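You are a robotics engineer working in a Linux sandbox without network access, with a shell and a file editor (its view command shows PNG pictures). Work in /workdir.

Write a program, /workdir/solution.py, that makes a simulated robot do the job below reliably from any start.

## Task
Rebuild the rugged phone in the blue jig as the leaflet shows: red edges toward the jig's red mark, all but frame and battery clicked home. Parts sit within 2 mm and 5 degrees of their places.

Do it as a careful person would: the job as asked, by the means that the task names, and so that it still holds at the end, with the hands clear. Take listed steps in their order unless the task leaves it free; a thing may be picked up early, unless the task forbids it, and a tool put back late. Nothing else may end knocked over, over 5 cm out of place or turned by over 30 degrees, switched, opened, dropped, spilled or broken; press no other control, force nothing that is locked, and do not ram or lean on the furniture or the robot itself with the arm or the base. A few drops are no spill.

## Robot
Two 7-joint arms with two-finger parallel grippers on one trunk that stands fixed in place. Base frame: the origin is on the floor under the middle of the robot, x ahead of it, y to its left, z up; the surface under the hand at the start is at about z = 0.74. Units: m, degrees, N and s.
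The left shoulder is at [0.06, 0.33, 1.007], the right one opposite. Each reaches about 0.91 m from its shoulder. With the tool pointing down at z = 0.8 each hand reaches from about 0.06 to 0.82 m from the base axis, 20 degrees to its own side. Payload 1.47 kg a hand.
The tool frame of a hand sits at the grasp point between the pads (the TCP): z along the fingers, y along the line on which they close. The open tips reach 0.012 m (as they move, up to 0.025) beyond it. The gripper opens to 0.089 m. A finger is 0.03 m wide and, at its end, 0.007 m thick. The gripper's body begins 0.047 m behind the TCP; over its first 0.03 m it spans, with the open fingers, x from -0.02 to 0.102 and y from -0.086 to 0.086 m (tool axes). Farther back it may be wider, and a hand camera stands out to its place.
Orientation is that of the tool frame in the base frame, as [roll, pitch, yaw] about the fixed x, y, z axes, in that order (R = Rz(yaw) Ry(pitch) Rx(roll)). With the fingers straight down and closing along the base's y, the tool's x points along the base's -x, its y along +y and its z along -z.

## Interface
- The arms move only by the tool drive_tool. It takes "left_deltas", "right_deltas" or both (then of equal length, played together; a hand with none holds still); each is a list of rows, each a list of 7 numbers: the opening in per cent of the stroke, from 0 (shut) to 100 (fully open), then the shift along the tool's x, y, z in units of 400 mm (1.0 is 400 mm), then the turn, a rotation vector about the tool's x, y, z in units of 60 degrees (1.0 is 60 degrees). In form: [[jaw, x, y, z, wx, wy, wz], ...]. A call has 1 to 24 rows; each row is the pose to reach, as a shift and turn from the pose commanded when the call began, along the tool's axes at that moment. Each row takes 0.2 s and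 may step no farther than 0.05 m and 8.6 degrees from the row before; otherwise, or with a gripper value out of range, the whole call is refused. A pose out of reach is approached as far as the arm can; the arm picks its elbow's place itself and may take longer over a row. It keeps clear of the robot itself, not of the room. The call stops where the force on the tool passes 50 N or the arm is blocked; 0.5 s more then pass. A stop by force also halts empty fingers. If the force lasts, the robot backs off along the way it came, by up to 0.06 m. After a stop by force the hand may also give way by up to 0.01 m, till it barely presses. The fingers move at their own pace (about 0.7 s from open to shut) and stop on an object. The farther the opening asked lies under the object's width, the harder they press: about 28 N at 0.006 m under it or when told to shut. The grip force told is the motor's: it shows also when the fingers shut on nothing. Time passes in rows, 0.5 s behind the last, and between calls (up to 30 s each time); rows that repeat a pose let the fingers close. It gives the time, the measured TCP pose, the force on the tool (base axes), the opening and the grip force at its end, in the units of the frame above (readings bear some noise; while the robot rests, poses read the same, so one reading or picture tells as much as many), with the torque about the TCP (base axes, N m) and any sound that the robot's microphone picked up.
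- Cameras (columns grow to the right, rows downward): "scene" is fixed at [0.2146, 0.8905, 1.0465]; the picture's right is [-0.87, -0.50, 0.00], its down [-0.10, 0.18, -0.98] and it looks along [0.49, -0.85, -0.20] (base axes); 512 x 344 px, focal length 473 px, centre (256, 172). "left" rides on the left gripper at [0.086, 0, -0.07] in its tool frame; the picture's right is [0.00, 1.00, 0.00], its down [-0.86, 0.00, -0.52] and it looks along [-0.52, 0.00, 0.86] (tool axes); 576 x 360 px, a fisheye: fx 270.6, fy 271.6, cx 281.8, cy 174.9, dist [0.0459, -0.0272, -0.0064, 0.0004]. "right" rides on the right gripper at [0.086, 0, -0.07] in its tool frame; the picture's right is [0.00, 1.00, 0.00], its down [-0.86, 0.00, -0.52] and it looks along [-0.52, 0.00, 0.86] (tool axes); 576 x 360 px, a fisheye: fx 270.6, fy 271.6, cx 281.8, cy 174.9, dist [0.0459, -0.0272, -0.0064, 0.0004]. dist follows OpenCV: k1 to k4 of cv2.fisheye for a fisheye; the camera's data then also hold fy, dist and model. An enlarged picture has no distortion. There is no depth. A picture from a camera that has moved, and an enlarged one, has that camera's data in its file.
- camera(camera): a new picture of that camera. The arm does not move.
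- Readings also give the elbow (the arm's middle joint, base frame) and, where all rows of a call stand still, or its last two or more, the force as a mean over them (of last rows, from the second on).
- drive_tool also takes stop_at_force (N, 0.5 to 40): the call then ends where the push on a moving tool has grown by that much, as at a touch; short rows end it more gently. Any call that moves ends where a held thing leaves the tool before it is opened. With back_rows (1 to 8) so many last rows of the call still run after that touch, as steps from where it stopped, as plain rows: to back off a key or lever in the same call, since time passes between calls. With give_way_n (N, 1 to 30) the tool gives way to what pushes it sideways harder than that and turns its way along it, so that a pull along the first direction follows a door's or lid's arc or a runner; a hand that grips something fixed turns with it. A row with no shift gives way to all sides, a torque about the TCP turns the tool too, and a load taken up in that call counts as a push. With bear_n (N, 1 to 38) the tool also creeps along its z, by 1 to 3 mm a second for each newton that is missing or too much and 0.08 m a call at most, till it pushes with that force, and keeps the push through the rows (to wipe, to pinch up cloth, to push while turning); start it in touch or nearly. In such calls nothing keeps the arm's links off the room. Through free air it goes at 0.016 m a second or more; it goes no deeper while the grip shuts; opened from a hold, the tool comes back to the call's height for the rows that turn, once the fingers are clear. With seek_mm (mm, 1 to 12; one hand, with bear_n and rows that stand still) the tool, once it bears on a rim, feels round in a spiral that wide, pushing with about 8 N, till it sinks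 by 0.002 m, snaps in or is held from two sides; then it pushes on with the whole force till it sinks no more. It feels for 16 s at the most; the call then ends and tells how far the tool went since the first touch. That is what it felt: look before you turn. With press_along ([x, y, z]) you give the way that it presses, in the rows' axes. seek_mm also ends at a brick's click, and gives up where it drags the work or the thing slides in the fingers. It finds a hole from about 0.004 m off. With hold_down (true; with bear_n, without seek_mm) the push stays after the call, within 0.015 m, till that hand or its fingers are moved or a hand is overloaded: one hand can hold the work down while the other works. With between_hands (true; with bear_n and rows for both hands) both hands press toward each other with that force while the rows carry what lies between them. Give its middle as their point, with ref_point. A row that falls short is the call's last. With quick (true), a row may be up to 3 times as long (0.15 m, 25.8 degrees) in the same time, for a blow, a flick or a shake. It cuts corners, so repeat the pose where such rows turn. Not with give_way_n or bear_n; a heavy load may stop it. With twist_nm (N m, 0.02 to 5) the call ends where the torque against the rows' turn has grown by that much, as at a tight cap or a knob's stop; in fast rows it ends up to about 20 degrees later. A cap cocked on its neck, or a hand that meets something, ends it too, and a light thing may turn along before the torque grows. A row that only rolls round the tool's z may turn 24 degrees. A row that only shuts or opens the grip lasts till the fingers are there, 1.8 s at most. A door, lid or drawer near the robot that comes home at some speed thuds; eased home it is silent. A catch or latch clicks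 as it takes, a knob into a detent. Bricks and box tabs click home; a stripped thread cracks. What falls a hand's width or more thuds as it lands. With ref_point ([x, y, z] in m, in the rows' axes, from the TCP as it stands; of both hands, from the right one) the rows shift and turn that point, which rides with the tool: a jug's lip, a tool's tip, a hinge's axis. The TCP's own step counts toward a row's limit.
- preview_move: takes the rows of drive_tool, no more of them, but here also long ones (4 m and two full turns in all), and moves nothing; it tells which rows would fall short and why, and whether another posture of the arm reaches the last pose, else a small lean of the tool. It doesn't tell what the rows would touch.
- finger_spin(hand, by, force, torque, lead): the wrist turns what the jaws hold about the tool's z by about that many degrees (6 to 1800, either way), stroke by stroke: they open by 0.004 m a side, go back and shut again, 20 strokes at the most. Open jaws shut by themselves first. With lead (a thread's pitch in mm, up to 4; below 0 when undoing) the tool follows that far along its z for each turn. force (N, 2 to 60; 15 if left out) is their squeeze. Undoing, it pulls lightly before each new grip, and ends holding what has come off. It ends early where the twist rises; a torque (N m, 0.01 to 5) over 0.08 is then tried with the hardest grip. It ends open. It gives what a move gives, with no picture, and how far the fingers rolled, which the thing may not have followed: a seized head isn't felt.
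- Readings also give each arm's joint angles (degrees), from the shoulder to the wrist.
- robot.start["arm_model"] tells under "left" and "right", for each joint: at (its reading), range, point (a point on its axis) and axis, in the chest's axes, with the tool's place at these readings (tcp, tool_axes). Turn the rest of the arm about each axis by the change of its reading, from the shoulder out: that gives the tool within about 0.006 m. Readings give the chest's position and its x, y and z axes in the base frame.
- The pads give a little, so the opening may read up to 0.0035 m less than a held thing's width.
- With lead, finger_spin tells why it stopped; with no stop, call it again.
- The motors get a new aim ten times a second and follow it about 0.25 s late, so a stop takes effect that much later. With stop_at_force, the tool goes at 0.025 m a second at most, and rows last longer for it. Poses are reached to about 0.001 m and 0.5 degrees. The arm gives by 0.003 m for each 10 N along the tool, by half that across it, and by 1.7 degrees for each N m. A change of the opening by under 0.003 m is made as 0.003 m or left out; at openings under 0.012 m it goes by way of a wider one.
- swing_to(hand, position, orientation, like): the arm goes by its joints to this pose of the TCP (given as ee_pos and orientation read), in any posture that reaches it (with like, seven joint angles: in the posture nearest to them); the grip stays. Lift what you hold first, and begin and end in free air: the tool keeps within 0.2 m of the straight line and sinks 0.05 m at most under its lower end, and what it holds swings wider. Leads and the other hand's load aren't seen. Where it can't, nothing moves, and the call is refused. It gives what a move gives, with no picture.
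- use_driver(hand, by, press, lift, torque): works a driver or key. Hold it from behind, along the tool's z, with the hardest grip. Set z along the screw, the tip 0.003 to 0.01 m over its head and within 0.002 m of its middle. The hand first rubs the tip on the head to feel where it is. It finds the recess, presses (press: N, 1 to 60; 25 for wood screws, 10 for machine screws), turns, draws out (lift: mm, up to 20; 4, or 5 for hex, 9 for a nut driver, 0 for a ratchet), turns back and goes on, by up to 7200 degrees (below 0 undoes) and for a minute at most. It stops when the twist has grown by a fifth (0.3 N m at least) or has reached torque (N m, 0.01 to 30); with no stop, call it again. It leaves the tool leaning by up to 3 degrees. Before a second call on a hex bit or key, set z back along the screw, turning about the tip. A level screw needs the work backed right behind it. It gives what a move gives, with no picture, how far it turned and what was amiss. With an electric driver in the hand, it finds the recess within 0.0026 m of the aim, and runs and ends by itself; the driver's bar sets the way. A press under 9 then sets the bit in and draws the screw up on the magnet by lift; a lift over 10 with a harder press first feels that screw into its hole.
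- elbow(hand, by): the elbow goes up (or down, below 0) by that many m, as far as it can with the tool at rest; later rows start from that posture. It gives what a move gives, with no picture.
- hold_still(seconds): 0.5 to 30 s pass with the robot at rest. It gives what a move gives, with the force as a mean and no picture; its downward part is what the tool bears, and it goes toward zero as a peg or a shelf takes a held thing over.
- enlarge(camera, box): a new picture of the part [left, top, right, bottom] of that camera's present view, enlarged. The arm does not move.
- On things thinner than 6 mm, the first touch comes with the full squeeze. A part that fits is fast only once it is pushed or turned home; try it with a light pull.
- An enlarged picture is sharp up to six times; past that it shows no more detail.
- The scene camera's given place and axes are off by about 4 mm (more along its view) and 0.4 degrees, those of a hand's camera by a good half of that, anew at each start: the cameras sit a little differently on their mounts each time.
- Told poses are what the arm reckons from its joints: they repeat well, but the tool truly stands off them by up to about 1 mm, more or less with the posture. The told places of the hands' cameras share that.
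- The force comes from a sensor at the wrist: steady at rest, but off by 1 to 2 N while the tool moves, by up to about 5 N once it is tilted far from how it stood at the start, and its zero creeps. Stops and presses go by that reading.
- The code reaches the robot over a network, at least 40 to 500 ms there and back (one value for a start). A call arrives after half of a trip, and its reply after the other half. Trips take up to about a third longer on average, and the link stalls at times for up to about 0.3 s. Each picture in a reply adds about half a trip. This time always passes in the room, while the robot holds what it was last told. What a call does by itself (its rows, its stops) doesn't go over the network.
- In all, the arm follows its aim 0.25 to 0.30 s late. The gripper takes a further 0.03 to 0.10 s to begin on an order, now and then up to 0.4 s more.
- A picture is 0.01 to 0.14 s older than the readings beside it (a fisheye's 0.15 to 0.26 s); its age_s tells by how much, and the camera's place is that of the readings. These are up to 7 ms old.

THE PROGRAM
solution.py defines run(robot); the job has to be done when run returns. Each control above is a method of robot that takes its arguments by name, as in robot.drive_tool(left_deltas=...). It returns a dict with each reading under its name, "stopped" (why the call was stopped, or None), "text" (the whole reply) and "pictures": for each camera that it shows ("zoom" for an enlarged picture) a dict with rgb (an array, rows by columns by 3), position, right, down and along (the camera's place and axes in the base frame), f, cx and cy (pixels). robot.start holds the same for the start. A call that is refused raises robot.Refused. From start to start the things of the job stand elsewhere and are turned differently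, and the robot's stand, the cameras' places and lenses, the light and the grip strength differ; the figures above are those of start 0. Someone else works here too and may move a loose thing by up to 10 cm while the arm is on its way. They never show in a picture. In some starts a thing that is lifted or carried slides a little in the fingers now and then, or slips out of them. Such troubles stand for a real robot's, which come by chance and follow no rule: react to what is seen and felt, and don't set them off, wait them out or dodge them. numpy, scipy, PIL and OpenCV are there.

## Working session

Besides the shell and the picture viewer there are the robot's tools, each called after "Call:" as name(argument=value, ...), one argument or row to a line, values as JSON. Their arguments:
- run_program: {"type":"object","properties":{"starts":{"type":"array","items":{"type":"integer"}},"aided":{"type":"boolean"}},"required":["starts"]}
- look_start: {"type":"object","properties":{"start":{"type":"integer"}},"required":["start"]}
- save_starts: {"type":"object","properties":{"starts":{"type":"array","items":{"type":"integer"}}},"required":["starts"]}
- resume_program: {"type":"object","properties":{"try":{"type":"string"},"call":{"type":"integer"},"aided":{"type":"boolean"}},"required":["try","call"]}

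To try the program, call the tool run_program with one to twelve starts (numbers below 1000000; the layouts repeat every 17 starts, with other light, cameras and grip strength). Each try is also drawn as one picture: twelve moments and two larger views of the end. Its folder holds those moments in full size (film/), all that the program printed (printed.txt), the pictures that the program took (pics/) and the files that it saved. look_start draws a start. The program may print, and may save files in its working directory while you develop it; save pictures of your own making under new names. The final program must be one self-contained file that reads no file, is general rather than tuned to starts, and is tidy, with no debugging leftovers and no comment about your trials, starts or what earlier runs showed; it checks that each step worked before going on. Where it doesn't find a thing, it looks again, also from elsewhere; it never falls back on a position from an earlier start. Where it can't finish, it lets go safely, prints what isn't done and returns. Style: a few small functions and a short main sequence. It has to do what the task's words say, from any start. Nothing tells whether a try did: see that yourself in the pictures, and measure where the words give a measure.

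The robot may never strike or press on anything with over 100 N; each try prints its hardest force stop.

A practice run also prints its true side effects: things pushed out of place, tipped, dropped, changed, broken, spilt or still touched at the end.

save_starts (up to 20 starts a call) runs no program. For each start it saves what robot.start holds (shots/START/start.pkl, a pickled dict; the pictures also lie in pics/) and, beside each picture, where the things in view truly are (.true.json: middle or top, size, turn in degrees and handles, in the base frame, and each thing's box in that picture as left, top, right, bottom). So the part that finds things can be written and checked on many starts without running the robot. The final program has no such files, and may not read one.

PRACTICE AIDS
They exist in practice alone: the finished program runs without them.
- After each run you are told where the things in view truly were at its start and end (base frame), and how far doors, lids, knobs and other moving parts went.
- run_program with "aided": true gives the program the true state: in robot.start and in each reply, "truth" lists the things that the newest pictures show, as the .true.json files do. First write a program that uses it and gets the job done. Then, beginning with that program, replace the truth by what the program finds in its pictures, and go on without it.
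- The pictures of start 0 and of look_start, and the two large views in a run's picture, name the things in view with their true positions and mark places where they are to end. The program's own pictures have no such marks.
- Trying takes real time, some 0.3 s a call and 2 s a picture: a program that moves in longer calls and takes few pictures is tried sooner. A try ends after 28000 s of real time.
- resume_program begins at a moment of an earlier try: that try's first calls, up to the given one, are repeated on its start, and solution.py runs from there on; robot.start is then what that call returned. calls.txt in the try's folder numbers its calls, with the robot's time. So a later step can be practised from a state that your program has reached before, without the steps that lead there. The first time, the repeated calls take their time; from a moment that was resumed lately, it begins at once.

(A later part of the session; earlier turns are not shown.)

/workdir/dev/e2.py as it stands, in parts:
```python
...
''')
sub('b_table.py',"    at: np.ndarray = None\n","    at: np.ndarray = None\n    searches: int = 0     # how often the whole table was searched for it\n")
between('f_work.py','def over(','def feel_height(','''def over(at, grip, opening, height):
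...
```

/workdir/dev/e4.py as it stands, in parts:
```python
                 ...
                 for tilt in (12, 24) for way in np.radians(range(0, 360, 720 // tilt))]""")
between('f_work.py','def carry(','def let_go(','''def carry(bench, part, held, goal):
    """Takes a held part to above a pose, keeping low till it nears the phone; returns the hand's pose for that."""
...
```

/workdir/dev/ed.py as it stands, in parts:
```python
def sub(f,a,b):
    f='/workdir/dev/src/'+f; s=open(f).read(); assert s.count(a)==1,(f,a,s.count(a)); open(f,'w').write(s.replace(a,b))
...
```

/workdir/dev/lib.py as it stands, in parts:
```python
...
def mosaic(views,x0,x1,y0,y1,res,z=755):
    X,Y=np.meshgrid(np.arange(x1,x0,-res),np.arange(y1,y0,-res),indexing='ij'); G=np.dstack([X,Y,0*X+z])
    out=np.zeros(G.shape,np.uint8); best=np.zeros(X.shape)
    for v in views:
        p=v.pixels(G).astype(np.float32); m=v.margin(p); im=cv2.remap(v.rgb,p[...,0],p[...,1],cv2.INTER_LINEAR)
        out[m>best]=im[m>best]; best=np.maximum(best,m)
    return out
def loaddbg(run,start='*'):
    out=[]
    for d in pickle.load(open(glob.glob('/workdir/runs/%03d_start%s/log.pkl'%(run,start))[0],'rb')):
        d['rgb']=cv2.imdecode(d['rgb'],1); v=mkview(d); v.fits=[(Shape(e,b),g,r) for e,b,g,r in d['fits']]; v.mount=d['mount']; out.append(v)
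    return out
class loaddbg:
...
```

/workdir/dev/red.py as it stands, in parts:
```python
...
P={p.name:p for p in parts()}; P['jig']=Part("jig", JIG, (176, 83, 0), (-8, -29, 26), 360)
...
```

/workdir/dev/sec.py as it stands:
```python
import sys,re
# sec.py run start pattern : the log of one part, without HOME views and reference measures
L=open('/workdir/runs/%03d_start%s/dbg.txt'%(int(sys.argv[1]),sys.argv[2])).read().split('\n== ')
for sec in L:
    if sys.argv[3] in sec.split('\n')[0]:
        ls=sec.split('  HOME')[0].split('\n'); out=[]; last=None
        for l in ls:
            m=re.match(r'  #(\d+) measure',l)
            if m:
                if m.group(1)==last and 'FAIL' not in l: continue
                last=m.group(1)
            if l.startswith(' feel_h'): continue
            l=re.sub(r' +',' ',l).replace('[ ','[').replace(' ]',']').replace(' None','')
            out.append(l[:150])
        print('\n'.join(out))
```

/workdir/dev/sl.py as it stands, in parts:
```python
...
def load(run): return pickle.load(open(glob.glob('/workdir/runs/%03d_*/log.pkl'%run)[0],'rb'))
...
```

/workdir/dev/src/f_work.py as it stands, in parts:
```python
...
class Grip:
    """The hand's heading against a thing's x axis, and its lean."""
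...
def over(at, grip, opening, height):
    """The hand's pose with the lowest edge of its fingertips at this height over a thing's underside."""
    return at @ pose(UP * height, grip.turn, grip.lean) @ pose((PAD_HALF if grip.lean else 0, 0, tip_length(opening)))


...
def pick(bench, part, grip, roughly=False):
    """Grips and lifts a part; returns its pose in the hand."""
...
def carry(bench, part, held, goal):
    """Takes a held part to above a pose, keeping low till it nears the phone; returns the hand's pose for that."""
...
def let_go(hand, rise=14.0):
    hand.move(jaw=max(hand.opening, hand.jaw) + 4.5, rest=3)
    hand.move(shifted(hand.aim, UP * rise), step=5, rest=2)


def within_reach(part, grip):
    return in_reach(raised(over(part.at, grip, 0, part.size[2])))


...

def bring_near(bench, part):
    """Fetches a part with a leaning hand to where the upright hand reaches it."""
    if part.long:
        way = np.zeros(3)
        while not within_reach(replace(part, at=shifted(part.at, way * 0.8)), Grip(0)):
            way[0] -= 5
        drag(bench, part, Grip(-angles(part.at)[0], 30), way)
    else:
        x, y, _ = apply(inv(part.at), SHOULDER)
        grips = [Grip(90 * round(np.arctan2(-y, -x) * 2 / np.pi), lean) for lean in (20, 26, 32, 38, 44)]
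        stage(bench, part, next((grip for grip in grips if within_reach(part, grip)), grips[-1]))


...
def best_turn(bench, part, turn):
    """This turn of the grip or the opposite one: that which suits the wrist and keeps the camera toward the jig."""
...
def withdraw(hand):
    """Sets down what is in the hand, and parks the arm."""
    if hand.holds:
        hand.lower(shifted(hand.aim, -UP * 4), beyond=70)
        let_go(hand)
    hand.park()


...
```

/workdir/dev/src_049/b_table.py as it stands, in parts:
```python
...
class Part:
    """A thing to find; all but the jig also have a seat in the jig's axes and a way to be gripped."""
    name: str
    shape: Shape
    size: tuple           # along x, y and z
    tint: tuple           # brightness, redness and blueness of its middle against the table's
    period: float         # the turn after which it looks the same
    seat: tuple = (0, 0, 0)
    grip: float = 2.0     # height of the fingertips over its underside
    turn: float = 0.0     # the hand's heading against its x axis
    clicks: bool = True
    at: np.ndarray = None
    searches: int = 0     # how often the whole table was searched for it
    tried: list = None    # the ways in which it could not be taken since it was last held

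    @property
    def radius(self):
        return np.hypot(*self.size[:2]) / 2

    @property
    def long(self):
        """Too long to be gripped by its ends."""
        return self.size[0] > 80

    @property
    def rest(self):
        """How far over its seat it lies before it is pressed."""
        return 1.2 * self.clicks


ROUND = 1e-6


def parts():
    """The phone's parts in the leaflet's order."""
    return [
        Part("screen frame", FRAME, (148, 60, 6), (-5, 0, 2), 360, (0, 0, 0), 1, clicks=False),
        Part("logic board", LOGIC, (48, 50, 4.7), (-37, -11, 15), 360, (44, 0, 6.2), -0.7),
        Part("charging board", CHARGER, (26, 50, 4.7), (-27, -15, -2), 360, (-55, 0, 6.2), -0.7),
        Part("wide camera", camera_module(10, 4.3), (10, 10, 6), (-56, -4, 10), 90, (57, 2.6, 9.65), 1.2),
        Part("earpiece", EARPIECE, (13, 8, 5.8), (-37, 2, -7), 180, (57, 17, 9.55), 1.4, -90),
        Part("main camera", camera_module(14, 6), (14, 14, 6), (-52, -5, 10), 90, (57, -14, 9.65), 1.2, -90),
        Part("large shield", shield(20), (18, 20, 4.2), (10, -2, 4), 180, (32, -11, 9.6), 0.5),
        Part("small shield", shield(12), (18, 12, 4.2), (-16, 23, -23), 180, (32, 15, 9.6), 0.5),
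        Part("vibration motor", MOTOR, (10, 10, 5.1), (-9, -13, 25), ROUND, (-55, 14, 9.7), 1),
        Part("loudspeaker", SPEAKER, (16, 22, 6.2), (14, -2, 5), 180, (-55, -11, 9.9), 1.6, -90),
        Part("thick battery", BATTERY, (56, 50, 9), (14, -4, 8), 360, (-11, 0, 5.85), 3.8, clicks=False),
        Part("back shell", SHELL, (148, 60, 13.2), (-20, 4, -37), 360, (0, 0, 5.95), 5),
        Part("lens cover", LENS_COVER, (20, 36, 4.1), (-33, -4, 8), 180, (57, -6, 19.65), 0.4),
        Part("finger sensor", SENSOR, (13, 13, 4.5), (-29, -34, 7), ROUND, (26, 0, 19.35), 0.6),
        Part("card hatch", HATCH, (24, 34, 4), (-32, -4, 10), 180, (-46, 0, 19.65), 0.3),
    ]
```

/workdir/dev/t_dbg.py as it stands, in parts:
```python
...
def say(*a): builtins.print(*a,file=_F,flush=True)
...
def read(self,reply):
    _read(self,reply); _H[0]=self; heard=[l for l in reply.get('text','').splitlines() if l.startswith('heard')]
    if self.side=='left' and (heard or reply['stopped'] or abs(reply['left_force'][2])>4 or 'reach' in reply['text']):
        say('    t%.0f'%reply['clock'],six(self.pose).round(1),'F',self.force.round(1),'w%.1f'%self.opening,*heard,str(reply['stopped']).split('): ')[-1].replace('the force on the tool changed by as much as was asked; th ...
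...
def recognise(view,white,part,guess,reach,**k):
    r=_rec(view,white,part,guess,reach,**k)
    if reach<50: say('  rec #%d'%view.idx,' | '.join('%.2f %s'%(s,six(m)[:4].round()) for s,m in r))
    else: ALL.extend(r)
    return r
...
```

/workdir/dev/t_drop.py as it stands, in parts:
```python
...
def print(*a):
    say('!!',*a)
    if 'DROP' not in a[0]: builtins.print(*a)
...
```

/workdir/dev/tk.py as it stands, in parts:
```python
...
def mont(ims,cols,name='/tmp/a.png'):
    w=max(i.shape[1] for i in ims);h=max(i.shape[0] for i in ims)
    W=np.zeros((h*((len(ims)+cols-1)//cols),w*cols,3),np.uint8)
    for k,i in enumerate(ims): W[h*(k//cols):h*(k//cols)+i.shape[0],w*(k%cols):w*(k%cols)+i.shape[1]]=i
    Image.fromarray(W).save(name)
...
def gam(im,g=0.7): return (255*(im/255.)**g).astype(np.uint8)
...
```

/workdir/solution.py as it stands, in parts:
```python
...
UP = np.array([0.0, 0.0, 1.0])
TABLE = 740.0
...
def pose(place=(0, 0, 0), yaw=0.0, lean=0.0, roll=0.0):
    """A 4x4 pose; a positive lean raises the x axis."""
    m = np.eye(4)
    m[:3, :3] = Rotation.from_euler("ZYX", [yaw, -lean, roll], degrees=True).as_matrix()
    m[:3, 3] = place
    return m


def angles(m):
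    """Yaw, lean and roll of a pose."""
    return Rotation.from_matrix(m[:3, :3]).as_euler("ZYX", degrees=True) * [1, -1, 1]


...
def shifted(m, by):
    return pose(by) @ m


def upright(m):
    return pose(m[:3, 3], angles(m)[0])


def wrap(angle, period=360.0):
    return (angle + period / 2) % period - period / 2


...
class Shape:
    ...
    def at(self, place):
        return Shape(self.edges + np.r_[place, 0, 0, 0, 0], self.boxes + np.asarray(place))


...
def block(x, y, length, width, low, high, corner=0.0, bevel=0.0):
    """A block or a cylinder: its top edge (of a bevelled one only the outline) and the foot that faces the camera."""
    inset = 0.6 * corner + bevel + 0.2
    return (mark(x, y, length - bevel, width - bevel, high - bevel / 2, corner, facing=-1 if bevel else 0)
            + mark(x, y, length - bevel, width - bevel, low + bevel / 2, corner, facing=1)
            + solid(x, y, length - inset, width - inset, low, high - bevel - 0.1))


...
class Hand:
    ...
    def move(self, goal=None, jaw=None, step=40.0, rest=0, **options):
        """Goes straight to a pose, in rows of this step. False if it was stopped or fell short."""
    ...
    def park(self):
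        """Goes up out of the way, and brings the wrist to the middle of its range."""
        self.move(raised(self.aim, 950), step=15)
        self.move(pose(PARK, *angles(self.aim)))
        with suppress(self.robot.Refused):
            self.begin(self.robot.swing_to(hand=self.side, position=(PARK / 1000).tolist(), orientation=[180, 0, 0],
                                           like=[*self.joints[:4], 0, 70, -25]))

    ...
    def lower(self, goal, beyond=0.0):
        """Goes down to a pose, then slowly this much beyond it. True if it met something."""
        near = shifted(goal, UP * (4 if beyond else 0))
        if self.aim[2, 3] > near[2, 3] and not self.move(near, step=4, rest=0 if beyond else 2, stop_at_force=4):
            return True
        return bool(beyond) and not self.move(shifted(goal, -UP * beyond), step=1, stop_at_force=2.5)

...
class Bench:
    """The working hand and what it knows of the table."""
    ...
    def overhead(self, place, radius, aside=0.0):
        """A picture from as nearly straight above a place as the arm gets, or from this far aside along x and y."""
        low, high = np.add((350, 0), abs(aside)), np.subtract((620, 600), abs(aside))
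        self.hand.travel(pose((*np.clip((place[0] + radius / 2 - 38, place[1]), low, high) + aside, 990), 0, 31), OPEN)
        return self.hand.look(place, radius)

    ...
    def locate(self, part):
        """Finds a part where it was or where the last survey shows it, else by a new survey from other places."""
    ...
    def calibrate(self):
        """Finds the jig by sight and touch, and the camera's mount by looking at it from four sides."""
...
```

```bash
cd /workdir/dev; cat sd.py; cat t_dbg.py; cat t_drop.py; cat mk.sh; cat ed.py; ls /workdir /workdir/* | head -120
```

```text
from lib import *
import sys
V=loaddbg(int(sys.argv[1]),sys.argv[2]); cols=int(sys.argv[3]); size=int(sys.argv[4])
mont([draw(V[abs(int(i))],[(s,r) for s,g,r in V[int(i)].fits] if int(i)>0 else [],size/576) for i in sys.argv[5:]],cols)


import pickle, time, builtins
np.set_printoptions(suppress=True,precision=2,linewidth=200)
HOMES=(); LOG=[]; _F=open('dbg.txt','w'); CUR=['jig']; _H=[None]; _N=[0]
def say(*a): builtins.print(*a,file=_F,flush=True)
def print(*a): say('!!',*a); builtins.print(*a)
def six(m): return np.r_[m[:3,3],angles(m)]
_look=Hand.look
def look(self,place,radius):
    v=_look(self,place,radius); v.idx=len(LOG)
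    LOG.append(dict(rgb=cv2.imencode('.jpg',v.rgb,[1,97,cv2.IMWRITE_JPEG_SAMPLING_FACTOR,cv2.IMWRITE_JPEG_SAMPLING_FACTOR_444])[1],f=v.focal,centre=v.centre,hand=v.hand,opening=v.opening,camera=v.camera,mount=self.mount,tag='%d %s'%(v.idx,CUR[0]),fits=[]))
    return v
Hand.look=look
_read=Hand.read
def read(self,reply):
    _read(self,reply); _H[0]=self; heard=[l for l in reply.get('text','').splitlines() if l.startswith('heard')]
    if self.side=='left' and (heard or reply['stopped'] or abs(reply['left_force'][2])>4 or 'reach' in reply['text']):
        say('    t%.0f'%reply['clock'],six(self.pose).round(1),'F',self.force.round(1),'w%.1f'%self.opening,*heard,str(reply['stopped']).split('): ')[-1].replace('the force on the tool changed by as much as was asked; the commanded pose now lies on the row\'s line, as far along as the tool got','touch')[:70])
Hand.read=read
_search=search
def search(view,*a,**k):
    r=_search(view,*a,**k); search.last=r[0][0]; return r
_fit=fit
def fit(views,shape,guess,*a,**k):
    r=_fit(views,shape,guess,*a,**k); fit.last=r[1]
    if len(views)>1: say('  fit',six(r[0]),'%.2f'%r[1],six(r[2]))
    return r
_measure=measure
def measure(view,shape,guess,*a,**k):
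    r=_measure(view,shape,guess,*a,**k)
    if r is None:
        say('  #%d measure FAILED %.2f %.2f'%(view.idx,search.last,fit.last)); LOG[view.idx]['fits'].append((shape.edges,shape.boxes,guess,guess)); return r
    LOG[view.idx]['fits'].append((shape.edges,shape.boxes,guess,r))
    say('  #%d measure'%view.idx,six(r),'d',six(inv(guess)@r)[:4],'%.2f %.2f'%(search.last,fit.last)); return r
_rec=recognise
def recognise(view,white,part,guess,reach,**k):
    r=_rec(view,white,part,guess,reach,**k)
    if reach<50: say('  rec #%d'%view.idx,' | '.join('%.2f %s'%(s,six(m)[:4].round()) for s,m in r))
    else: ALL.extend(r)
    return r
ALL=[]; _likely=Bench.likely
def likely(self,part):
    ALL.clear(); r=_likely(self,part); say('  rec all',' | '.join('%.2f %s'%(s,six(m)[:4].round()) for s,m in sorted(ALL,key=lambda q:-q[0]) if any(m is x for x in r))); return r
Bench.likely=likely
_miss=miss
def miss(part,at,seat):
    r=_miss(part,at,seat); say('  miss %.2f'%r[1],six(inv(seat)@at)); return r
def _wrap(name):
    f=globals()[name]
    def g(*a,**k):
        part=a[1]; CUR[0]=part.name.split()[-1]+' '+name
        say(('\n== ' if name=='install' else ' ')+name,part.name,'t%.0f'%_H[0].reply['clock'],'J',np.round(_H[0].reply['left_joint angles']),*a[2:3] if name in('pick','drag','stage','shove') else ())
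        r=f(*a,**k)
        if name=='feel_height': say('  z %.2f'%part.at[2,3])
        if name=='press':
            h=a[0].hand
            for turn in HOMES:
                h.move(pose(h.aim[:3,3],angles(a[0].jig.at)[0]+turn),jaw=min(88,width_of(part,turn)+14),rest=4)
                say('  HOME',turn); CUR[0]=part.name.split()[-1]+' home'; q=compare(a[0],part,a[0].jig.at@pose(part.seat),3)
                if q[0] is not None: miss(part,*q)
        if name=='pick': say('  held',six(r),'w%.1f'%_H[0].opening)
        return r
    globals()[name]=g
for _n in ('pick','place','press','feel_height','drag','stage','loosen','shove'):
    if _n in globals(): _wrap(_n)
_run=run
def run(robot):
    t=time.time()
    try: _run(robot)
    finally:
        pickle.dump(LOG,open('log.pkl','wb')); say('real',time.time()-t,'cpu',time.process_time())

_level=Bench.level
def level(self):
    n=len(self.heights); _level(self)
    if len(self.heights)>n: say('  heights',self.heights)
Bench.level=level

_persist=persist
def persist(bench,part,step):
    CUR[0]=part.name.split()[-1]; say('\n== install',part.name,'t%.0f'%_H[0].reply['clock'],'J',np.round(_H[0].reply['left_joint angles']))
    return _persist(bench,part,step)
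_obst=obstacles
def obstacles(views,white,part):
    r=_obst(views,white,part); LOG[-1]['stereo']=(part.name,part.at.copy(),white); say('  stereo #%d'%(len(LOG)-1),len(r),
        ' | '.join(' '.join('%.0f'%crowding(r,part,Grip(t,l)) for t in (0,90,180,270)) for l in (0,20,45))); return r


import random
_rng=random.Random(); _done=set(); SEED=2; WHO=lambda part: True
_carry=carry
def carry(bench,part,held,goal):
    h=bench.hand
    if not _done: _rng.seed(int(bench.white[0]*1000)+SEED); _done.add(0)
    if part.name not in _done and WHO(part):
        _done.add(part.name); there=goal@inv(held); d=np.linalg.norm((there-h.aim)[:2,3]); r=_rng.uniform(0,d); c=there[:2,3].copy()
        _move=Hand.move
        def move(self,goal=None,jaw=None,step=40.0,rest=0,**o):
            a,b=self.aim[:2,3],goal[:2,3]; da,db=np.linalg.norm(a-c),np.linalg.norm(b-c)
            if db<r:
                Hand.move=_move
                k=np.clip((da-r)/max(da-db,1e-6),0,1); yaw=self.heading+k*(unwound(angles(goal)[0])-self.heading)
                _move(self,pose((*(a+k*(b-a)),goal[2,3]),yaw,angles(goal)[1]),jaw,step,1)
                self.lower(shifted(self.aim,-UP*4),beyond=50); self.move(shifted(self.aim,UP*1.5)); let_go(self)
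                raise Trouble('DROP')
            return _move(self,goal,jaw,step,rest,**o)
        Hand.move=move
        try: return _carry(bench,part,held,goal)
        finally:
            Hand.move=_move; say('  DROP',six(inv(bench.jig.at)@part.at))
    return _carry(bench,part,held,goal)
def print(*a):
    say('!!',*a)
    if 'DROP' not in a[0]: builtins.print(*a)
_pers=persist
def persist(bench,part,step):
    try: _pers(bench,part,step)
    except Trouble:
        say('!! GIVEN UP',part.name); builtins.print('GIVEN UP',part.name)
        if part.radius>25: raise
_PART=[None]; _inst=install
def install(bench,part):
    _PART[0]=part; return _inst(bench,part)
_lk=Hand.look
def look(self,place,radius):
    rb=self.robot; en=rb.enlarge
    class R:
        def __getattr__(s,n): return getattr(rb,n)
        def enlarge(s,**k):
            r=en(**k); R.last=r; return r
    self.robot=R()
    try: v=_lk(self,place,radius)
    finally: self.robot=rb
    T=R.last.get('truth') or []
    if isinstance(T,dict): T=T.get('things') or sum((x if isinstance(x,list) else x.get('things',[]) for x in T.values() if isinstance(x,(list,dict))),[])
    p=_PART[0]
    for t in T:
        if p is not None and t.get('name')==p.name and p.name in _done:
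            if t.get('tilt',0)>4 and t['tilt']!=getattr(p,'tilt',0): say('  TRUE tilt',t['tilt'],t['centre']); p.tilt=t['tilt']
            if t.get('tilt',0)>60 and not self.holds: p.searches=9; raise Trouble('TEST: tumbled')
    return v
Hand.look=look
#!/bin/bash
cd /workdir/dev; (for f in src/*.py; do cat $f; done; [ -n "$1" ] && for f in "$@"; do cat $f; done) > ../solution.py; python -m pyflakes ../solution.py 2>/dev/null | head; python -c "import ast;ast.parse(open('/workdir/solution.py').read())"
def sub(f,a,b):
    f='/workdir/dev/src/'+f; s=open(f).read(); assert s.count(a)==1,(f,a,s.count(a)); open(f,'w').write(s.replace(a,b))
def between(f,a,b,new):
    f='/workdir/dev/src/'+f; s=open(f).read(); i=s.index(a); j=s.index(b,i) if b else len(s); open(f,'w').write(s[:i]+new+s[j:])
/workdir/solution.py

/workdir:
dev
pics
runs
shots
solution.py
start0

/workdir/dev:
D13.pkl
D13c.pkl
P19.pkl
aft.py
ba.py
base.py
base2.py
bun.pkl
bun.py
c1.py
c2.py
c3.py
c4.py
c5.py
dots.py
e1.py
e2.py
e3.py
e4.py
e5.py
ed.py
ev.py
ev2.py
exp.py
fails.py
lib.py
m1.py
m2.py
m3.py
m4.py
meas.py
mk.sh
mont.py
red.py
refine.py
rt.py
rt2.py
s1.py
s2.py
s3.py
s4.py
s5.py
scores.py
sd.py
sec.py
shares.py
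sl.py
src
src_028
src_033
src_034
src_036
src_038
src_040
src_047
src_049
st.py
sv.py
sv2.py
t_bar.py
t_cal.py
t_dbg.py
t_drop.py
t_exp.py
t_first.py
t_geo.py
t_grip.py
t_home.py
t_lean.py
t_pos.py
t_pos2.py
t_survey.py
t_survey2.py
t_util.py
tab.py
tilt.py
tint.py
tk.py
zoom.py
zz.py

/workdir/pics:

/workdir/runs:
002_start1
003_start0
004_start8
005_start0
006_start0
007_start13
008_start13
009_start13
010_start13
011_start13
012_start13
013_start13
014_start12
015_start13
016_start13
017_start13
018_start13
019_start0
019_start1
019_start11
019_start14
019_start16
019_start6
019_start8
019_start9
```

```bash
cd /workdir/dev; python sd.py 49 43 3 480 -112 -134 -154; cp /tmp/a.png /tmp/b.png; python sd.py 49 45 3 480 -93 -113 -133; cat lib.py; python sec.py 49 43 sensor | head -70
```

```text
import glob,pickle
exec(''.join(open(f).read() for f in sorted(glob.glob('/workdir/dev/src/*.py'))))
from tk import mont,gam,grid
np.set_printoptions(suppress=True,precision=2,linewidth=200)
def mkview(d,mount=np.eye(4)):
    if 'camera' in d:
        c=d['camera']; p=dict(rgb=d['rgb'],f=d['f'],cx=d['centre'][0]+.5,cy=d['centre'][1]+.5,position=c[:3,3]/1000,right=c[:3,0],down=c[:3,1],along=c[:3,2]); v=View(p,d['hand'],d['opening'],mount)
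    else:
        H=np.eye(4)
        if 'tcp' in d: H[:3,:3]=d['R']; H[:3,3]=d['tcp']; H=H@FLIP
        else:
            A=np.array([d['right'],d['down'],d['along']]); H[:3,:3]=A.T@LENS_AXES; H[:3,3]=np.array(d['position'])*1000-H[:3,:3]@LENS
        v=View(d,H,d.get('w',88.7),mount)
    v.tag=d.get('tag'); return v
def loadlog(run,mount=np.eye(4)): return [mkview(d,mount) for d in pickle.load(open(glob.glob('/workdir/runs/%03d_*/log.pkl'%run)[0],'rb'))]
def six(m): return np.r_[m[:3,3],angles(m)]
def draw(v,items,scale=1.0,others=()):
    im=cv2.resize(gam(v.rgb),None,fx=scale,fy=scale,interpolation=cv2.INTER_CUBIC if scale>1 else cv2.INTER_AREA)
    for k,(s,m) in enumerate(items):
        e=s.edges[v.visible(s,m,[o for o in list(items)+list(others) if o[0] is not s])]
        for q in (v.pixels(apply(m,e[:,:3]))+.5)*scale-.5: cv2.circle(im,tuple(int(a*16) for a in q),12,[(0,255,0),(255,0,255),(0,255,255)][k%3],-1,cv2.LINE_AA,4)
    cv2.putText(im,str(v.tag),(4,14),0,0.45,(255,255,0),1)
    return im
import json
def loadrun(run,start,mount=np.eye(4)): return [mkview(d,mount) for d in pickle.load(open('/workdir/runs/%03d_start%d/log.pkl'%(run,start),'rb'))]
def truth(s):
    T={}
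    for f in glob.glob(f'/workdir/shots/{s}/pics/*.true.json'):
        for t in json.load(open(f))['things']: T[t['name']]=pose((t['centre'][0]*1000,t['centre'][1]*1000,t['foot_top_z'][0]*1000),t['yaw']+180)
    if 'finger sensor' not in T: T['finger sensor']=T['card hatch']@pose((52,0,0))
    if 'vibration motor' not in T: T['vibration motor']=T['lens cover']@pose((52,0,0))
    if 'earpiece' not in T: T['earpiece']=T['large shield']@pose((52,0,0))
    return T
def mosaic(views,x0,x1,y0,y1,res,z=755):
    X,Y=np.meshgrid(np.arange(x1,x0,-res),np.arange(y1,y0,-res),indexing='ij'); G=np.dstack([X,Y,0*X+z])
    out=np.zeros(G.shape,np.uint8); best=np.zeros(X.shape)
    for v in views:
        p=v.pixels(G).astype(np.float32); m=v.margin(p); im=cv2.remap(v.rgb,p[...,0],p[...,1],cv2.INTER_LINEAR)
        out[m>best]=im[m>best]; best=np.maximum(best,m)
    return out
def loaddbg(run,start='*'):
    out=[]
    for d in pickle.load(open(glob.glob('/workdir/runs/%03d_start%s/log.pkl'%(run,start))[0],'rb')):
        d['rgb']=cv2.imdecode(d['rgb'],1); v=mkview(d); v.fits=[(Shape(e,b),g,r) for e,b,g,r in d['fits']]; v.mount=d['mount']; out.append(v)
    return out
class loaddbg:
    def __init__(self,run,start='*'): self.L=pickle.load(open(glob.glob('/workdir/runs/%03d_start%s/log.pkl'%(run,start))[0],'rb'))
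    def __len__(self): return len(self.L)
    def __getitem__(self,i):
        if isinstance(i,slice): return [self[k] for k in range(*i.indices(len(self.L)))]
        d=dict(self.L[i]); d['rgb']=cv2.imdecode(d['rgb'],1); v=mkview(d); v.fits=[(Shape(e,b),g,r) for e,b,g,r in d['fits']]; v.mount=d['mount']; return v
install finger sensor t1228 J [-130. -34. 126. 114. 36. 50. -113.]
 rec all 0.74 [786. 480. 751. 93.]
 rec #109 0.84 [786. 481. 751. 93.]
 stage finger sensor t1234 J [-118. -22. 96. 118. 52. 39. -53.] Grip(turn=-90, lean=20)
 pick finger sensor t1237 J [-52. -58. 56. 149. 63. 51. -33.] Grip(turn=-90, lean=20)
 t1260 [791.6 481.3 783.3 2.7 19.8 -0.1] F [-0.6 -0.2 0.7] w0.0 touch
 z 750.92
 #111 measure [786.21 480.43 750.94 92.84 -0. 0.] d [-0.43 -0.38 0.02 -0.] 0.74 0.89
 held [-14.74 0. -24.09 90. -0. 20.] w12.9
 t1274 [711.4 417.6 792. 2.7 20. -0.2] F [-0.5 -0.4 0.] w5.9 the held thing left the tool; the commanded pose is now the measured o
!! finger sensor: the hand was stopped on its way
 rec #112 0.41 [729. 461. 744. 93.]
 rec all 0.53 [728. 462. 751. 93.]
 rec #129 0.50 [728. 461. 751. 93.]
 loosen finger sensor t1323 J [-58. 2. 44. 123. 13. 26. -25.]
 rec #130 0.33 [729. 462. 744. 93.]
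 rec #131 0.50 [729. 461. 744. 93.]
 stereo #131 1115 12 16 12 16 | 2 9 0 11 | 0 12 0 11
 stage finger sensor t1328 J [-62. 6. 43. 119. 13. 28. -31.] Grip(turn=180, lean=20)
 pick finger sensor t1331 J [-39. -46. 49. 151. 49. 39. -24.] Grip(turn=180, lean=20)
 t1351 [729.6 455.3 775.8 -87.3 19.9 -0.1] F [-0.2 0.4 0.] w0.0 touch
 z 743.42
 #133 measure [729.77 461.19 743.43 92.63 0. 0.] d [-0.31 -0.53 0.01 -0.] 0.50 0.43
 t1358 [730.2 455.6 772.1 -87.3 19.9 -0.1] F [-0.7 0.1 1.5] w19.9 touch
 held [-14.97 0. -25.18 180. 20. -0.] w12.9
 t1377 [437.3 200.2 770. -87.3 19.9 -0.1] F [-0.1 0.3 0.] w12.9 touch
 rec #134 0.47 [437. 205. 740. 93.]
 rec all 0.56 [437. 206. 751. 93.]
 rec #151 0.49 [438. 205. 751. 93.]
 loosen finger sensor t1433 J [-34. -62. 53. 153. 54. 50. -17.]
 rec #152 0.47 [437. 205. 744. 93.]
 rec #153 0.36 [438. 206. 744. 93.]
 stereo #153 10 0 0 0 0 | 0 0 0 0 | 0 0 0 0
 pick finger sensor t1437 J [-46. -48. 54. 148. 54. 42. -27.] Grip(turn=0.0, lean=0.0)
 t1451 [437.4 205.2 769.1 92.7 -0.1 -0.1] F [-0.2 0.7 0.1] w0.0 touch
 z 740.50
 #154 measure [437.86 205.84 740.53 92.63 -0.01 -0.] d [0.49 -1.03 0.03 -0.] 0.53 0.66
 held [-0.06 0. -25.77 0. -0. 0.] w12.9
 place finger sensor t1460 J [-78. -58. 96. 138. 71. 63. 63.]
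 #155 measure [575.04 287.22 781.04 90.4 0.09 -0.22] d [0.13 -0.35 0.01 -0.] 0.35 0.57
 miss 0.70 [0. 0.7 9.4 0.27 0.16 -0.22]
 t1473 [575.6 287.3 798. 90.4 0.1 -0.2] F [-0.1 0.5 0.2] w12.9 touch
 #156 measure [576.36 287.51 772.25 90.4 0.04 -0.2] d [0.09 -0.32 0.01 -0.] 0.43 0.63
 miss 0.47 [0.32 -0.34 0.53 0.19 0.13 -0.2]
 press finger sensor t1476 J [-111. -60. 102. 112. 64. 69. 55.]
 #157 measure [575.6 288.16 772.93 90.21 -0.11 0.02] d [0.97 0.42 0.02 -0.] 0.53 0.63
 miss 1.10 [1.09 -0.11 1.21 0.1 -0. -0.01]
 t1483 [575.8 287.5 800.2 90.4 0.1 -0.2] F [0. 0.5 0.1] w0.0 touch
 t1486 [576.2 287.5 800. 90.4 -0.1 -0.] F [-0.1 0.4 5.] w0.0
 t1487 [576.1 287.6 799.9 90.4 -0.1 -0.2] F [0.7 -0.5 7.9] w0.0
 t1489 [576.1 287.5 799.8 90.4 -0.1 -0.2] F [-0.6 0.4 9.9] w0.0
 t1490 [576. 287.6 799.8 90.4 -0.1 -0.4] F [0.3 -0.2 12.6] w0.0
 t1491 [575.8 287.5 799.7 90.4 -0.1 -0.6] F [1.8 0.2 13.8] w0.0
 t1493 [576. 287.6 799.6 90.5 -0. -0.5] F [-0.4 0.9 17.5] w0.0
 t1494 [575.9 287.5 799.6 90.5 -0. -0.7] F [1. 1.4 18.8] w0.0
 t1496 [575.9 287.6 799.5 90.5 -0.1 -0.8] F [0.1 -0.1 22.4] w0.0
 t1497 [575.7 287.6 799.5 90.5 -0. -0.9] F [1.6 0.4 23.6] w0.0
 t1498 [575.7 287.5 799.5 90.5 -0. -0.9] F [-0.7 1. 27.4] w0.0
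 t1500 [575.8 287.5 799.4 90.5 -0. -0.9] F [-1.6 0.8 29.4] w0.0
 t1501 [575.7 287.6 799.4 90.5 -0. -1.1] F [-0.4 -0.1 32.3] w0.0
 t1503 [575.7 287.5 799.4 90.5 0.1 -1.3] F [-0.7 1.1 35.4] w0.0
 t1504 [575.8 287.5 799.3 90.5 0.1 -1.3] F [-1.5 0.9 37.3] w0.0
 t1506 [575.7 287.5 799.3 90.5 -0. -1.5] F [-0.8 -0.1 40.2] w0.0
 t1507 [575.7 287.4 799.3 90.5 0.1 -1.6] F [-0.3 1.3 41.4] w0.0
 t1508 [575.7 287.5 799.2 90.5 -0. -1.7] F [-1.4 -0.2 45.2] w0.0
 t1510 [575.7 287.5 799.2 90.5 0.1 -1.9] F [-0.2 0.3 45.9] w0.0
 t1511 [575.5 287.5 799.2 90.5 0.1 -2.] F [1.7 0.9 45.4] w0.0
 t1512 [575.2 287.3 799.3 90.5 0.1 -2.] F [1.4 0.8 45.6] w0.0
 t1514 [575.3 287.3 799.3 90.5 0.1 -1.8] F [-1.6 1.1 48.3] w0.0
!! finger sensor: it did not go home
```

View /tmp/b.png

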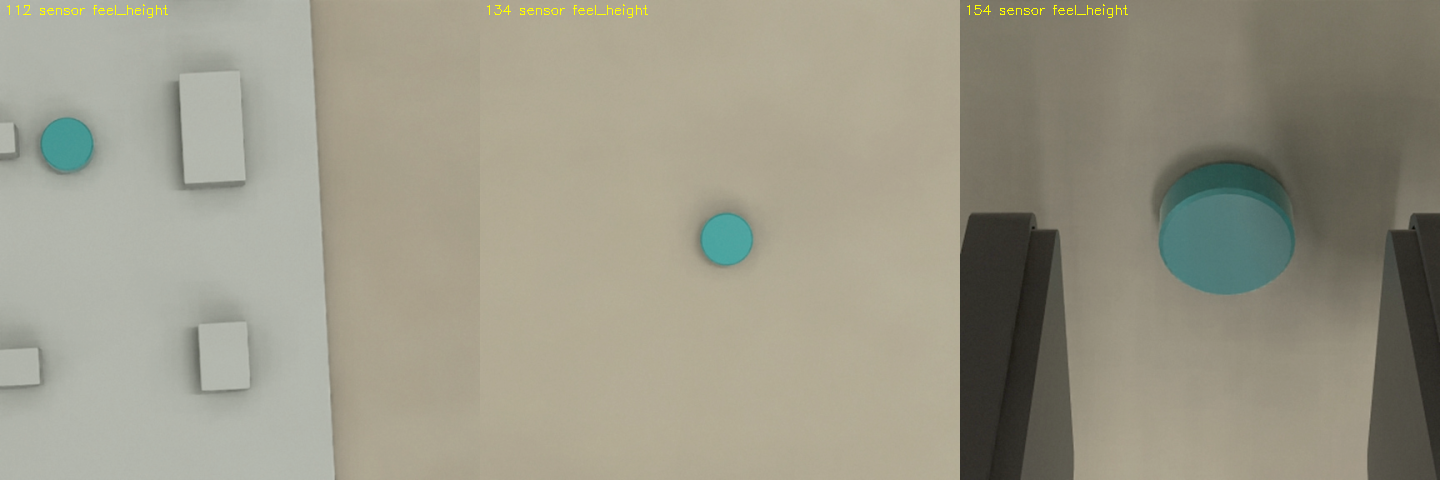

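View /tmp/a.png

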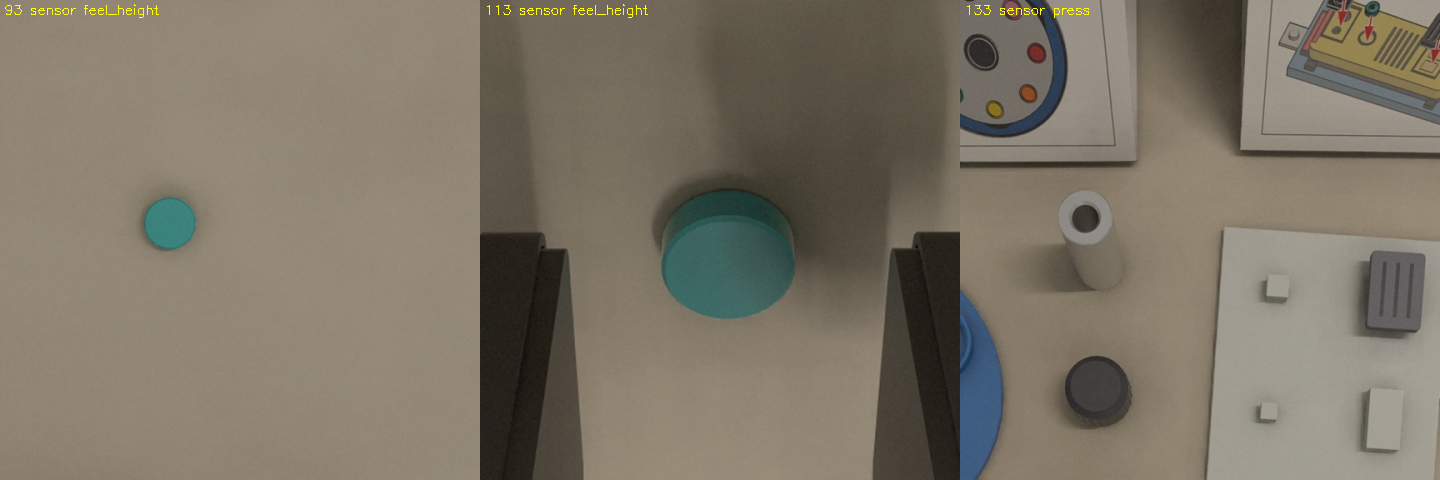

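```bash
cd /workdir/dev; cat > lay.py <<'E'
import json,glob,numpy as np
for s in range(17):
    T={}
    for f in glob.glob(f'/workdir/shots/{s}/pics/*.true.json'):
        for t in json.load(open(f))['things']: T[t['name']]=t
    j=[t for n,t in T.items() if 'jig' in n][0]
    out=[]
    for n,t in T.items():
        c=np.array(t['centre'])*1000; sz=np.array(t.get('size',[0,0,0]))*1000
        if c[0]-max(sz[:2])/2<j['centre'][0]*1000-60 and 'jig' not in n: out.append('%s(%d,%d,top%d,%dx%d,y%d)'%(n,c[0],c[1],t['foot_top_z'][1]*1000,sz[0],sz[1],t.get('yaw',0)))
    print(s,np.round(np.array(j['centre'])*1000),' '.join(out))
print(json.dumps(T['finger sensor'])) if 'finger sensor' in T else None
E
python lay.py; grep -h "TRUE tilt" /workdir/runs/04[478]_*/dbg.txt | head -40
```

```text
  TRUE tilt 24 [0.471, 0.13, 0.752]
  TRUE tilt 19 [0.525, 0.1, 0.747]
  TRUE tilt 18 [0.524, 0.099, 0.746]
  TRUE tilt 12 [0.522, 0.27, 0.766]
  TRUE tilt 11 [0.522, 0.269, 0.766]
  TRUE tilt 33 [0.555, 0.341, 0.751]
  TRUE tilt 180 [0.435, 0.202, 0.742]
  TRUE tilt 180 [0.588, 0.239, 0.743]
  TRUE tilt 23 [0.569, 0.204, 0.764]
  TRUE tilt 21 [0.568, 0.204, 0.764]
  TRUE tilt 16 [0.55, 0.204, 0.767]
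  TRUE tilt 15 [0.544, 0.206, 0.768]
  TRUE tilt 21 [0.561, 0.203, 0.764]
  TRUE tilt 15 [0.547, 0.204, 0.768]
  TRUE tilt 21 [0.561, 0.203, 0.764]
  TRUE tilt 14 [0.546, 0.202, 0.768]
  TRUE tilt 13 [0.544, 0.202, 0.768]
  TRUE tilt 5 [0.503, 0.229, 0.763]
  TRUE tilt 37 [0.53, 0.171, 0.756]
  TRUE tilt 17 [0.532, 0.149, 0.746]
  TRUE tilt 16 [0.532, 0.148, 0.746]
  TRUE tilt 173 [0.528, 0.341, 0.76]
  TRUE tilt 21 [0.537, 0.302, 0.767]
  TRUE tilt 44 [0.533, 0.331, 0.765]
  TRUE tilt 40 [0.575, 0.261, 0.75]
  TRUE tilt 21 [0.588, 0.202, 0.753]
  TRUE tilt 20 [0.589, 0.202, 0.753]
  TRUE tilt 15 [0.592, 0.245, 0.763]
  TRUE tilt 20 [0.611, 0.245, 0.761]
  TRUE tilt 6 [0.621, 0.249, 0.754]
  TRUE tilt 51 [0.684, 0.419, 0.75]
  TRUE tilt 42 [0.685, 0.419, 0.75]
  TRUE tilt 18 [0.518, 0.059, 0.75]
  TRUE tilt 10 [0.574, 0.084, 0.745]
  TRUE tilt 9 [0.572, 0.085, 0.745]
  TRUE tilt 30 [0.509, 0.282, 0.763]
  TRUE tilt 27 [0.51, 0.282, 0.763]
  TRUE tilt 26 [0.51, 0.283, 0.763]
  TRUE tilt 13 [0.518, 0.327, 0.745]
  TRUE tilt 180 [0.584, 0.275, 0.743]Traceback (most recent call last):
  File "/workdir/dev/lay.py", line 6, in <module>
    j=[t for n,t in T.items() if 'jig' in n][0]
      ~~~~~~~~~~~~~~~~~~~~~~~~~~~~~~~~~~~~~~^^^
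IndexError: list index out of range
```

```bash
cd /workdir/dev; cat > mo.py <<'E'
from lib import *
ims=[]
for s in (35,36,38,39,40,42):
    V=loaddbg(49,s); m=mosaic(V[0:16],200,950,-100,620,1.6,742); cv2.putText(m,str(s),(4,14),0,0.5,(255,255,0),1); ims.append(gam(m))
mont(ims,3)
E
python mo.py
```

```text
(no output)
```

View /tmp/a.png

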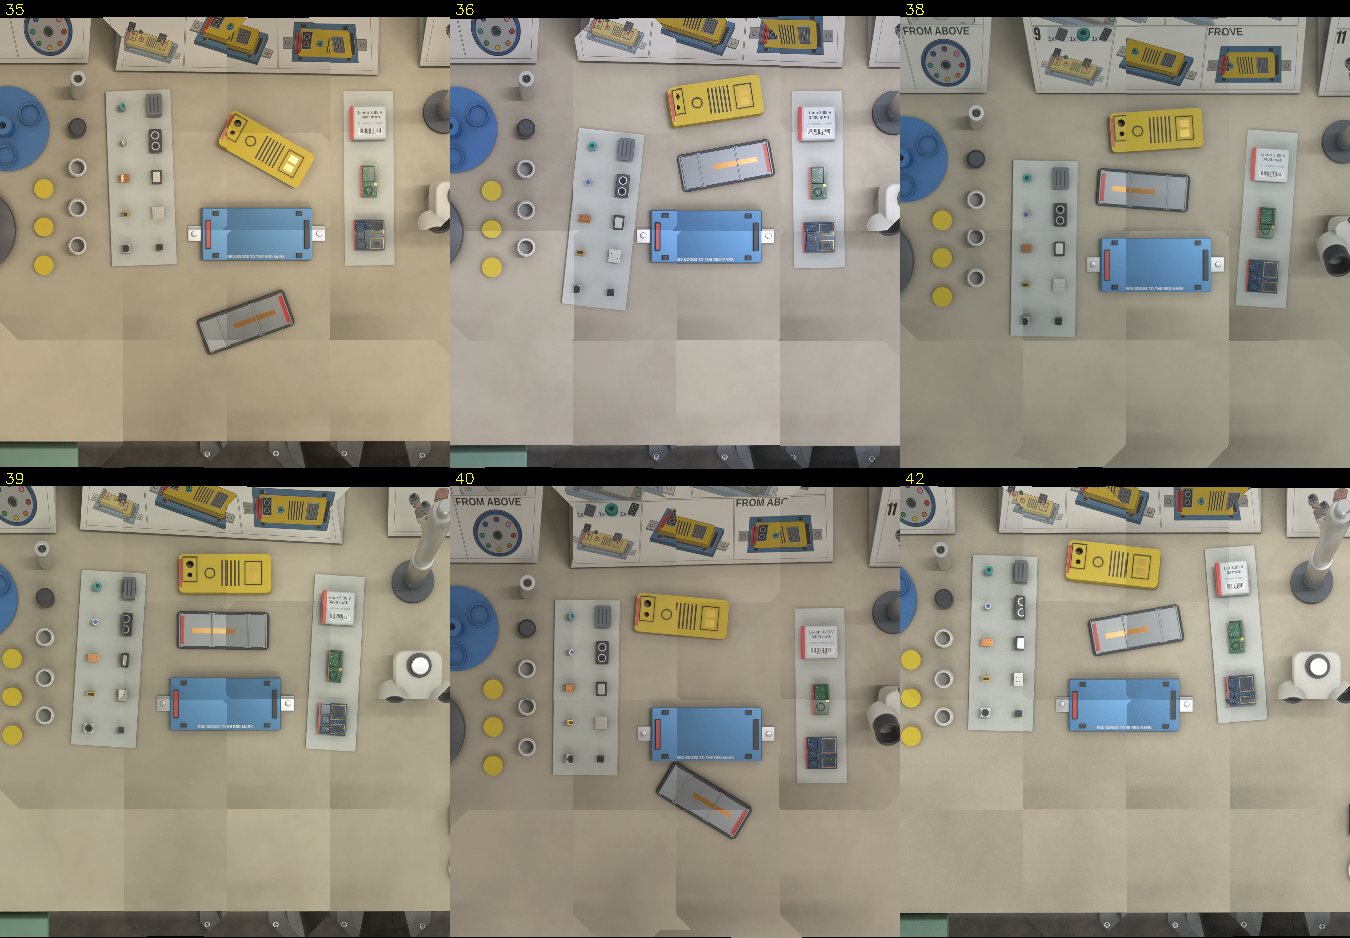

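```bash
cd /workdir/dev; python - <<'E'
from ed import *
sub('b_table.py','''    clicks: bool = True
''','''    body: tuple = None    # the tint of its other faces, if it is small enough to tumble
    clicks: bool = True
''')
sub('b_table.py','''ROUND = 1e-6

''','''ROUND = 1e-6


def tumbled(part):
    """A small part upside down and on its sides: plain blocks, each to be rolled on about its y axis."""
    (narrow, wide), height = sorted(part.size[:2]), part.size[2]
    sizes = {(narrow, wide, height): part.period == ROUND, (height, wide, narrow): False, (height, narrow, wide): False}
    return [replace(part, shape=block(0, 0, x, y, 0, z, x * is_round), size=(x, y, z), tint=part.body,
                    period=ROUND if is_round else 180, grip=2.5, turn=0, body=None)
            for (x, y, z), is_round in sizes.items() if part.body]

''')
s=open('src/b_table.py').read()
for a,b in (('(57, 2.6, 9.65), 1.2)','(57, 2.6, 9.65), 1.2, 0, (-53, -3, 9))'),('(57, 17, 9.55), 1.4, -90)','(57, 17, 9.55), 1.4, -90, (-15, 10, -39))'),
  ('(57, -14, 9.65), 1.2, -90)','(57, -14, 9.65), 1.2, -90, (13, -3, 6))'),('(32, -11, 9.6), 0.5)','(32, -11, 9.6), 0.5, 0, (10, -2, 4))'),('(32, 15, 9.6), 0.5)','(32, 15, 9.6), 0.5, 0, (-16, 23, -23))'),
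  ('(-55, 14, 9.7), 1)','(-55, 14, 9.7), 1, 0, (5, -4, 5))'),('(-55, -11, 9.9), 1.6, -90)','(-55, -11, 9.9), 1.6, -90, (-46, -3, 9))'),('(57, -6, 19.65), 0.4)','(57, -6, 19.65), 0.4, 0, (-55, -3, 9))'),
  ('(26, 0, 19.35), 0.6)','(26, 0, 19.35), 0.6, 0, (-20, -45, 10))'),('(-46, 0, 19.65), 0.3)','(-46, 0, 19.65), 0.3, 0, (-32, -4, 10))')):
    assert s.count(a)==1,a; s=s.replace(a,b)
open('src/b_table.py','w').write(s)
sub('f_work.py','''def bring_near(bench, part):''','''def roll(bench, form):
    """Tips a tumbled part over to the right: the hand takes it lying nearly level, and rises beyond upright."""
    hand, turn = bench.hand, 180 * (angles(form.at)[0] > 0)
    pick(bench, form, Grip(turn, 65), roughly=True)
    end = over(form.at, Grip(turn, -4 - 0.9 * form.size[0]), form.size[1], form.size[0] / 2 + 2)
    hand.move(shifted(end, UP * 8), rest=2)
    hand.lower(end, beyond=6)
    let_go(hand, 25)
    hand.park()


def bring_near(bench, part):''')
E
cat > t_roll.py <<'E'


WHICH=(13,3,7)
TR=[None]
def true(name):
    T=TR[0] or []
    if isinstance(T,dict): T=T.get('things') or sum((x if isinstance(x,list) else x.get('things',[]) for x in T.values() if isinstance(x,(list,dict))),[])
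    return next((t for t in T if t.get('name')==name),None)
def run(robot):
    t0=time.time()
    class R:
        def __getattr__(s,n): return getattr(robot,n)
        def enlarge(s,**k):
            r=robot.enlarge(**k); TR[0]=r.get('truth'); return r
    try:
        b=Bench(R()); h=b.hand; b.calibrate(); P=parts(); n=0
        for i in WHICH:
            p=P[i]; say('\n== install',p.name)
            try:
                b.locate(p); p.tried=[]
                if not within_reach(p,Grip(p.turn)): bring_near(b,p); b.locate(p)
                F=tumbled(p); spot=pose((b.jig.at[0,3]-150-n%2*35,b.jig.at[1,3]-150+n//2*90,TABLE),90); n+=1
                held=pick(b,p,Grip(best_turn(b,p,p.turn)),True)
                h.lower(shifted(carry(b,p,held,spot@pose(yaw=90*(p.size[0]>p.size[1]))),UP*2),beyond=8); let_go(h); h.park(); at=spot
                for k in range(6):
                    CUR[0]=p.name+' roll%d'%k
                    v=b.overhead(at[:3,3],p.radius+50); t=true(p.name); say('TRUE',t); LOG[-1]['true']=t; LOG[-1]['white']=b.white
                    tilt=t.get('tilt',0); c=np.array(t['centre'])*1000
                    sc=[recognise(v,b.white,f,pose((*c[:2],TABLE),90),6)[0] for f in [p]+F]
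                    if k and tilt<20: break
                    j=1 if abs(tilt-90)>45 else max(range(2,len(sc)),key=lambda j:sc[j][0])
                    f=F[j-1]; f.at=at=sc[j][1]
                    if f.size[0]==f.size[1]: f.at=pose(at[:3,3],90+wrap(angles(at)[0],90))
                    if k==0: f=replace(f,shape=replace(p.shape) if p.size[0]<=p.size[1] else f.shape)
                    try: roll(b,f)
                    except Trouble as e: print(p.name,k,e); withdraw(h)
            except Trouble as e: print(p.name,e); withdraw(h)
    finally:
        pickle.dump(LOG,open('log.pkl','wb')); say('real',time.time()-t0,'cpu',time.process_time())
E
./mk.sh t_dbg.py t_roll.py; grep -n "def run" ../solution.py
```

```text
1007:def run(robot):
1084:def run(robot):
1112:def run(robot):
```

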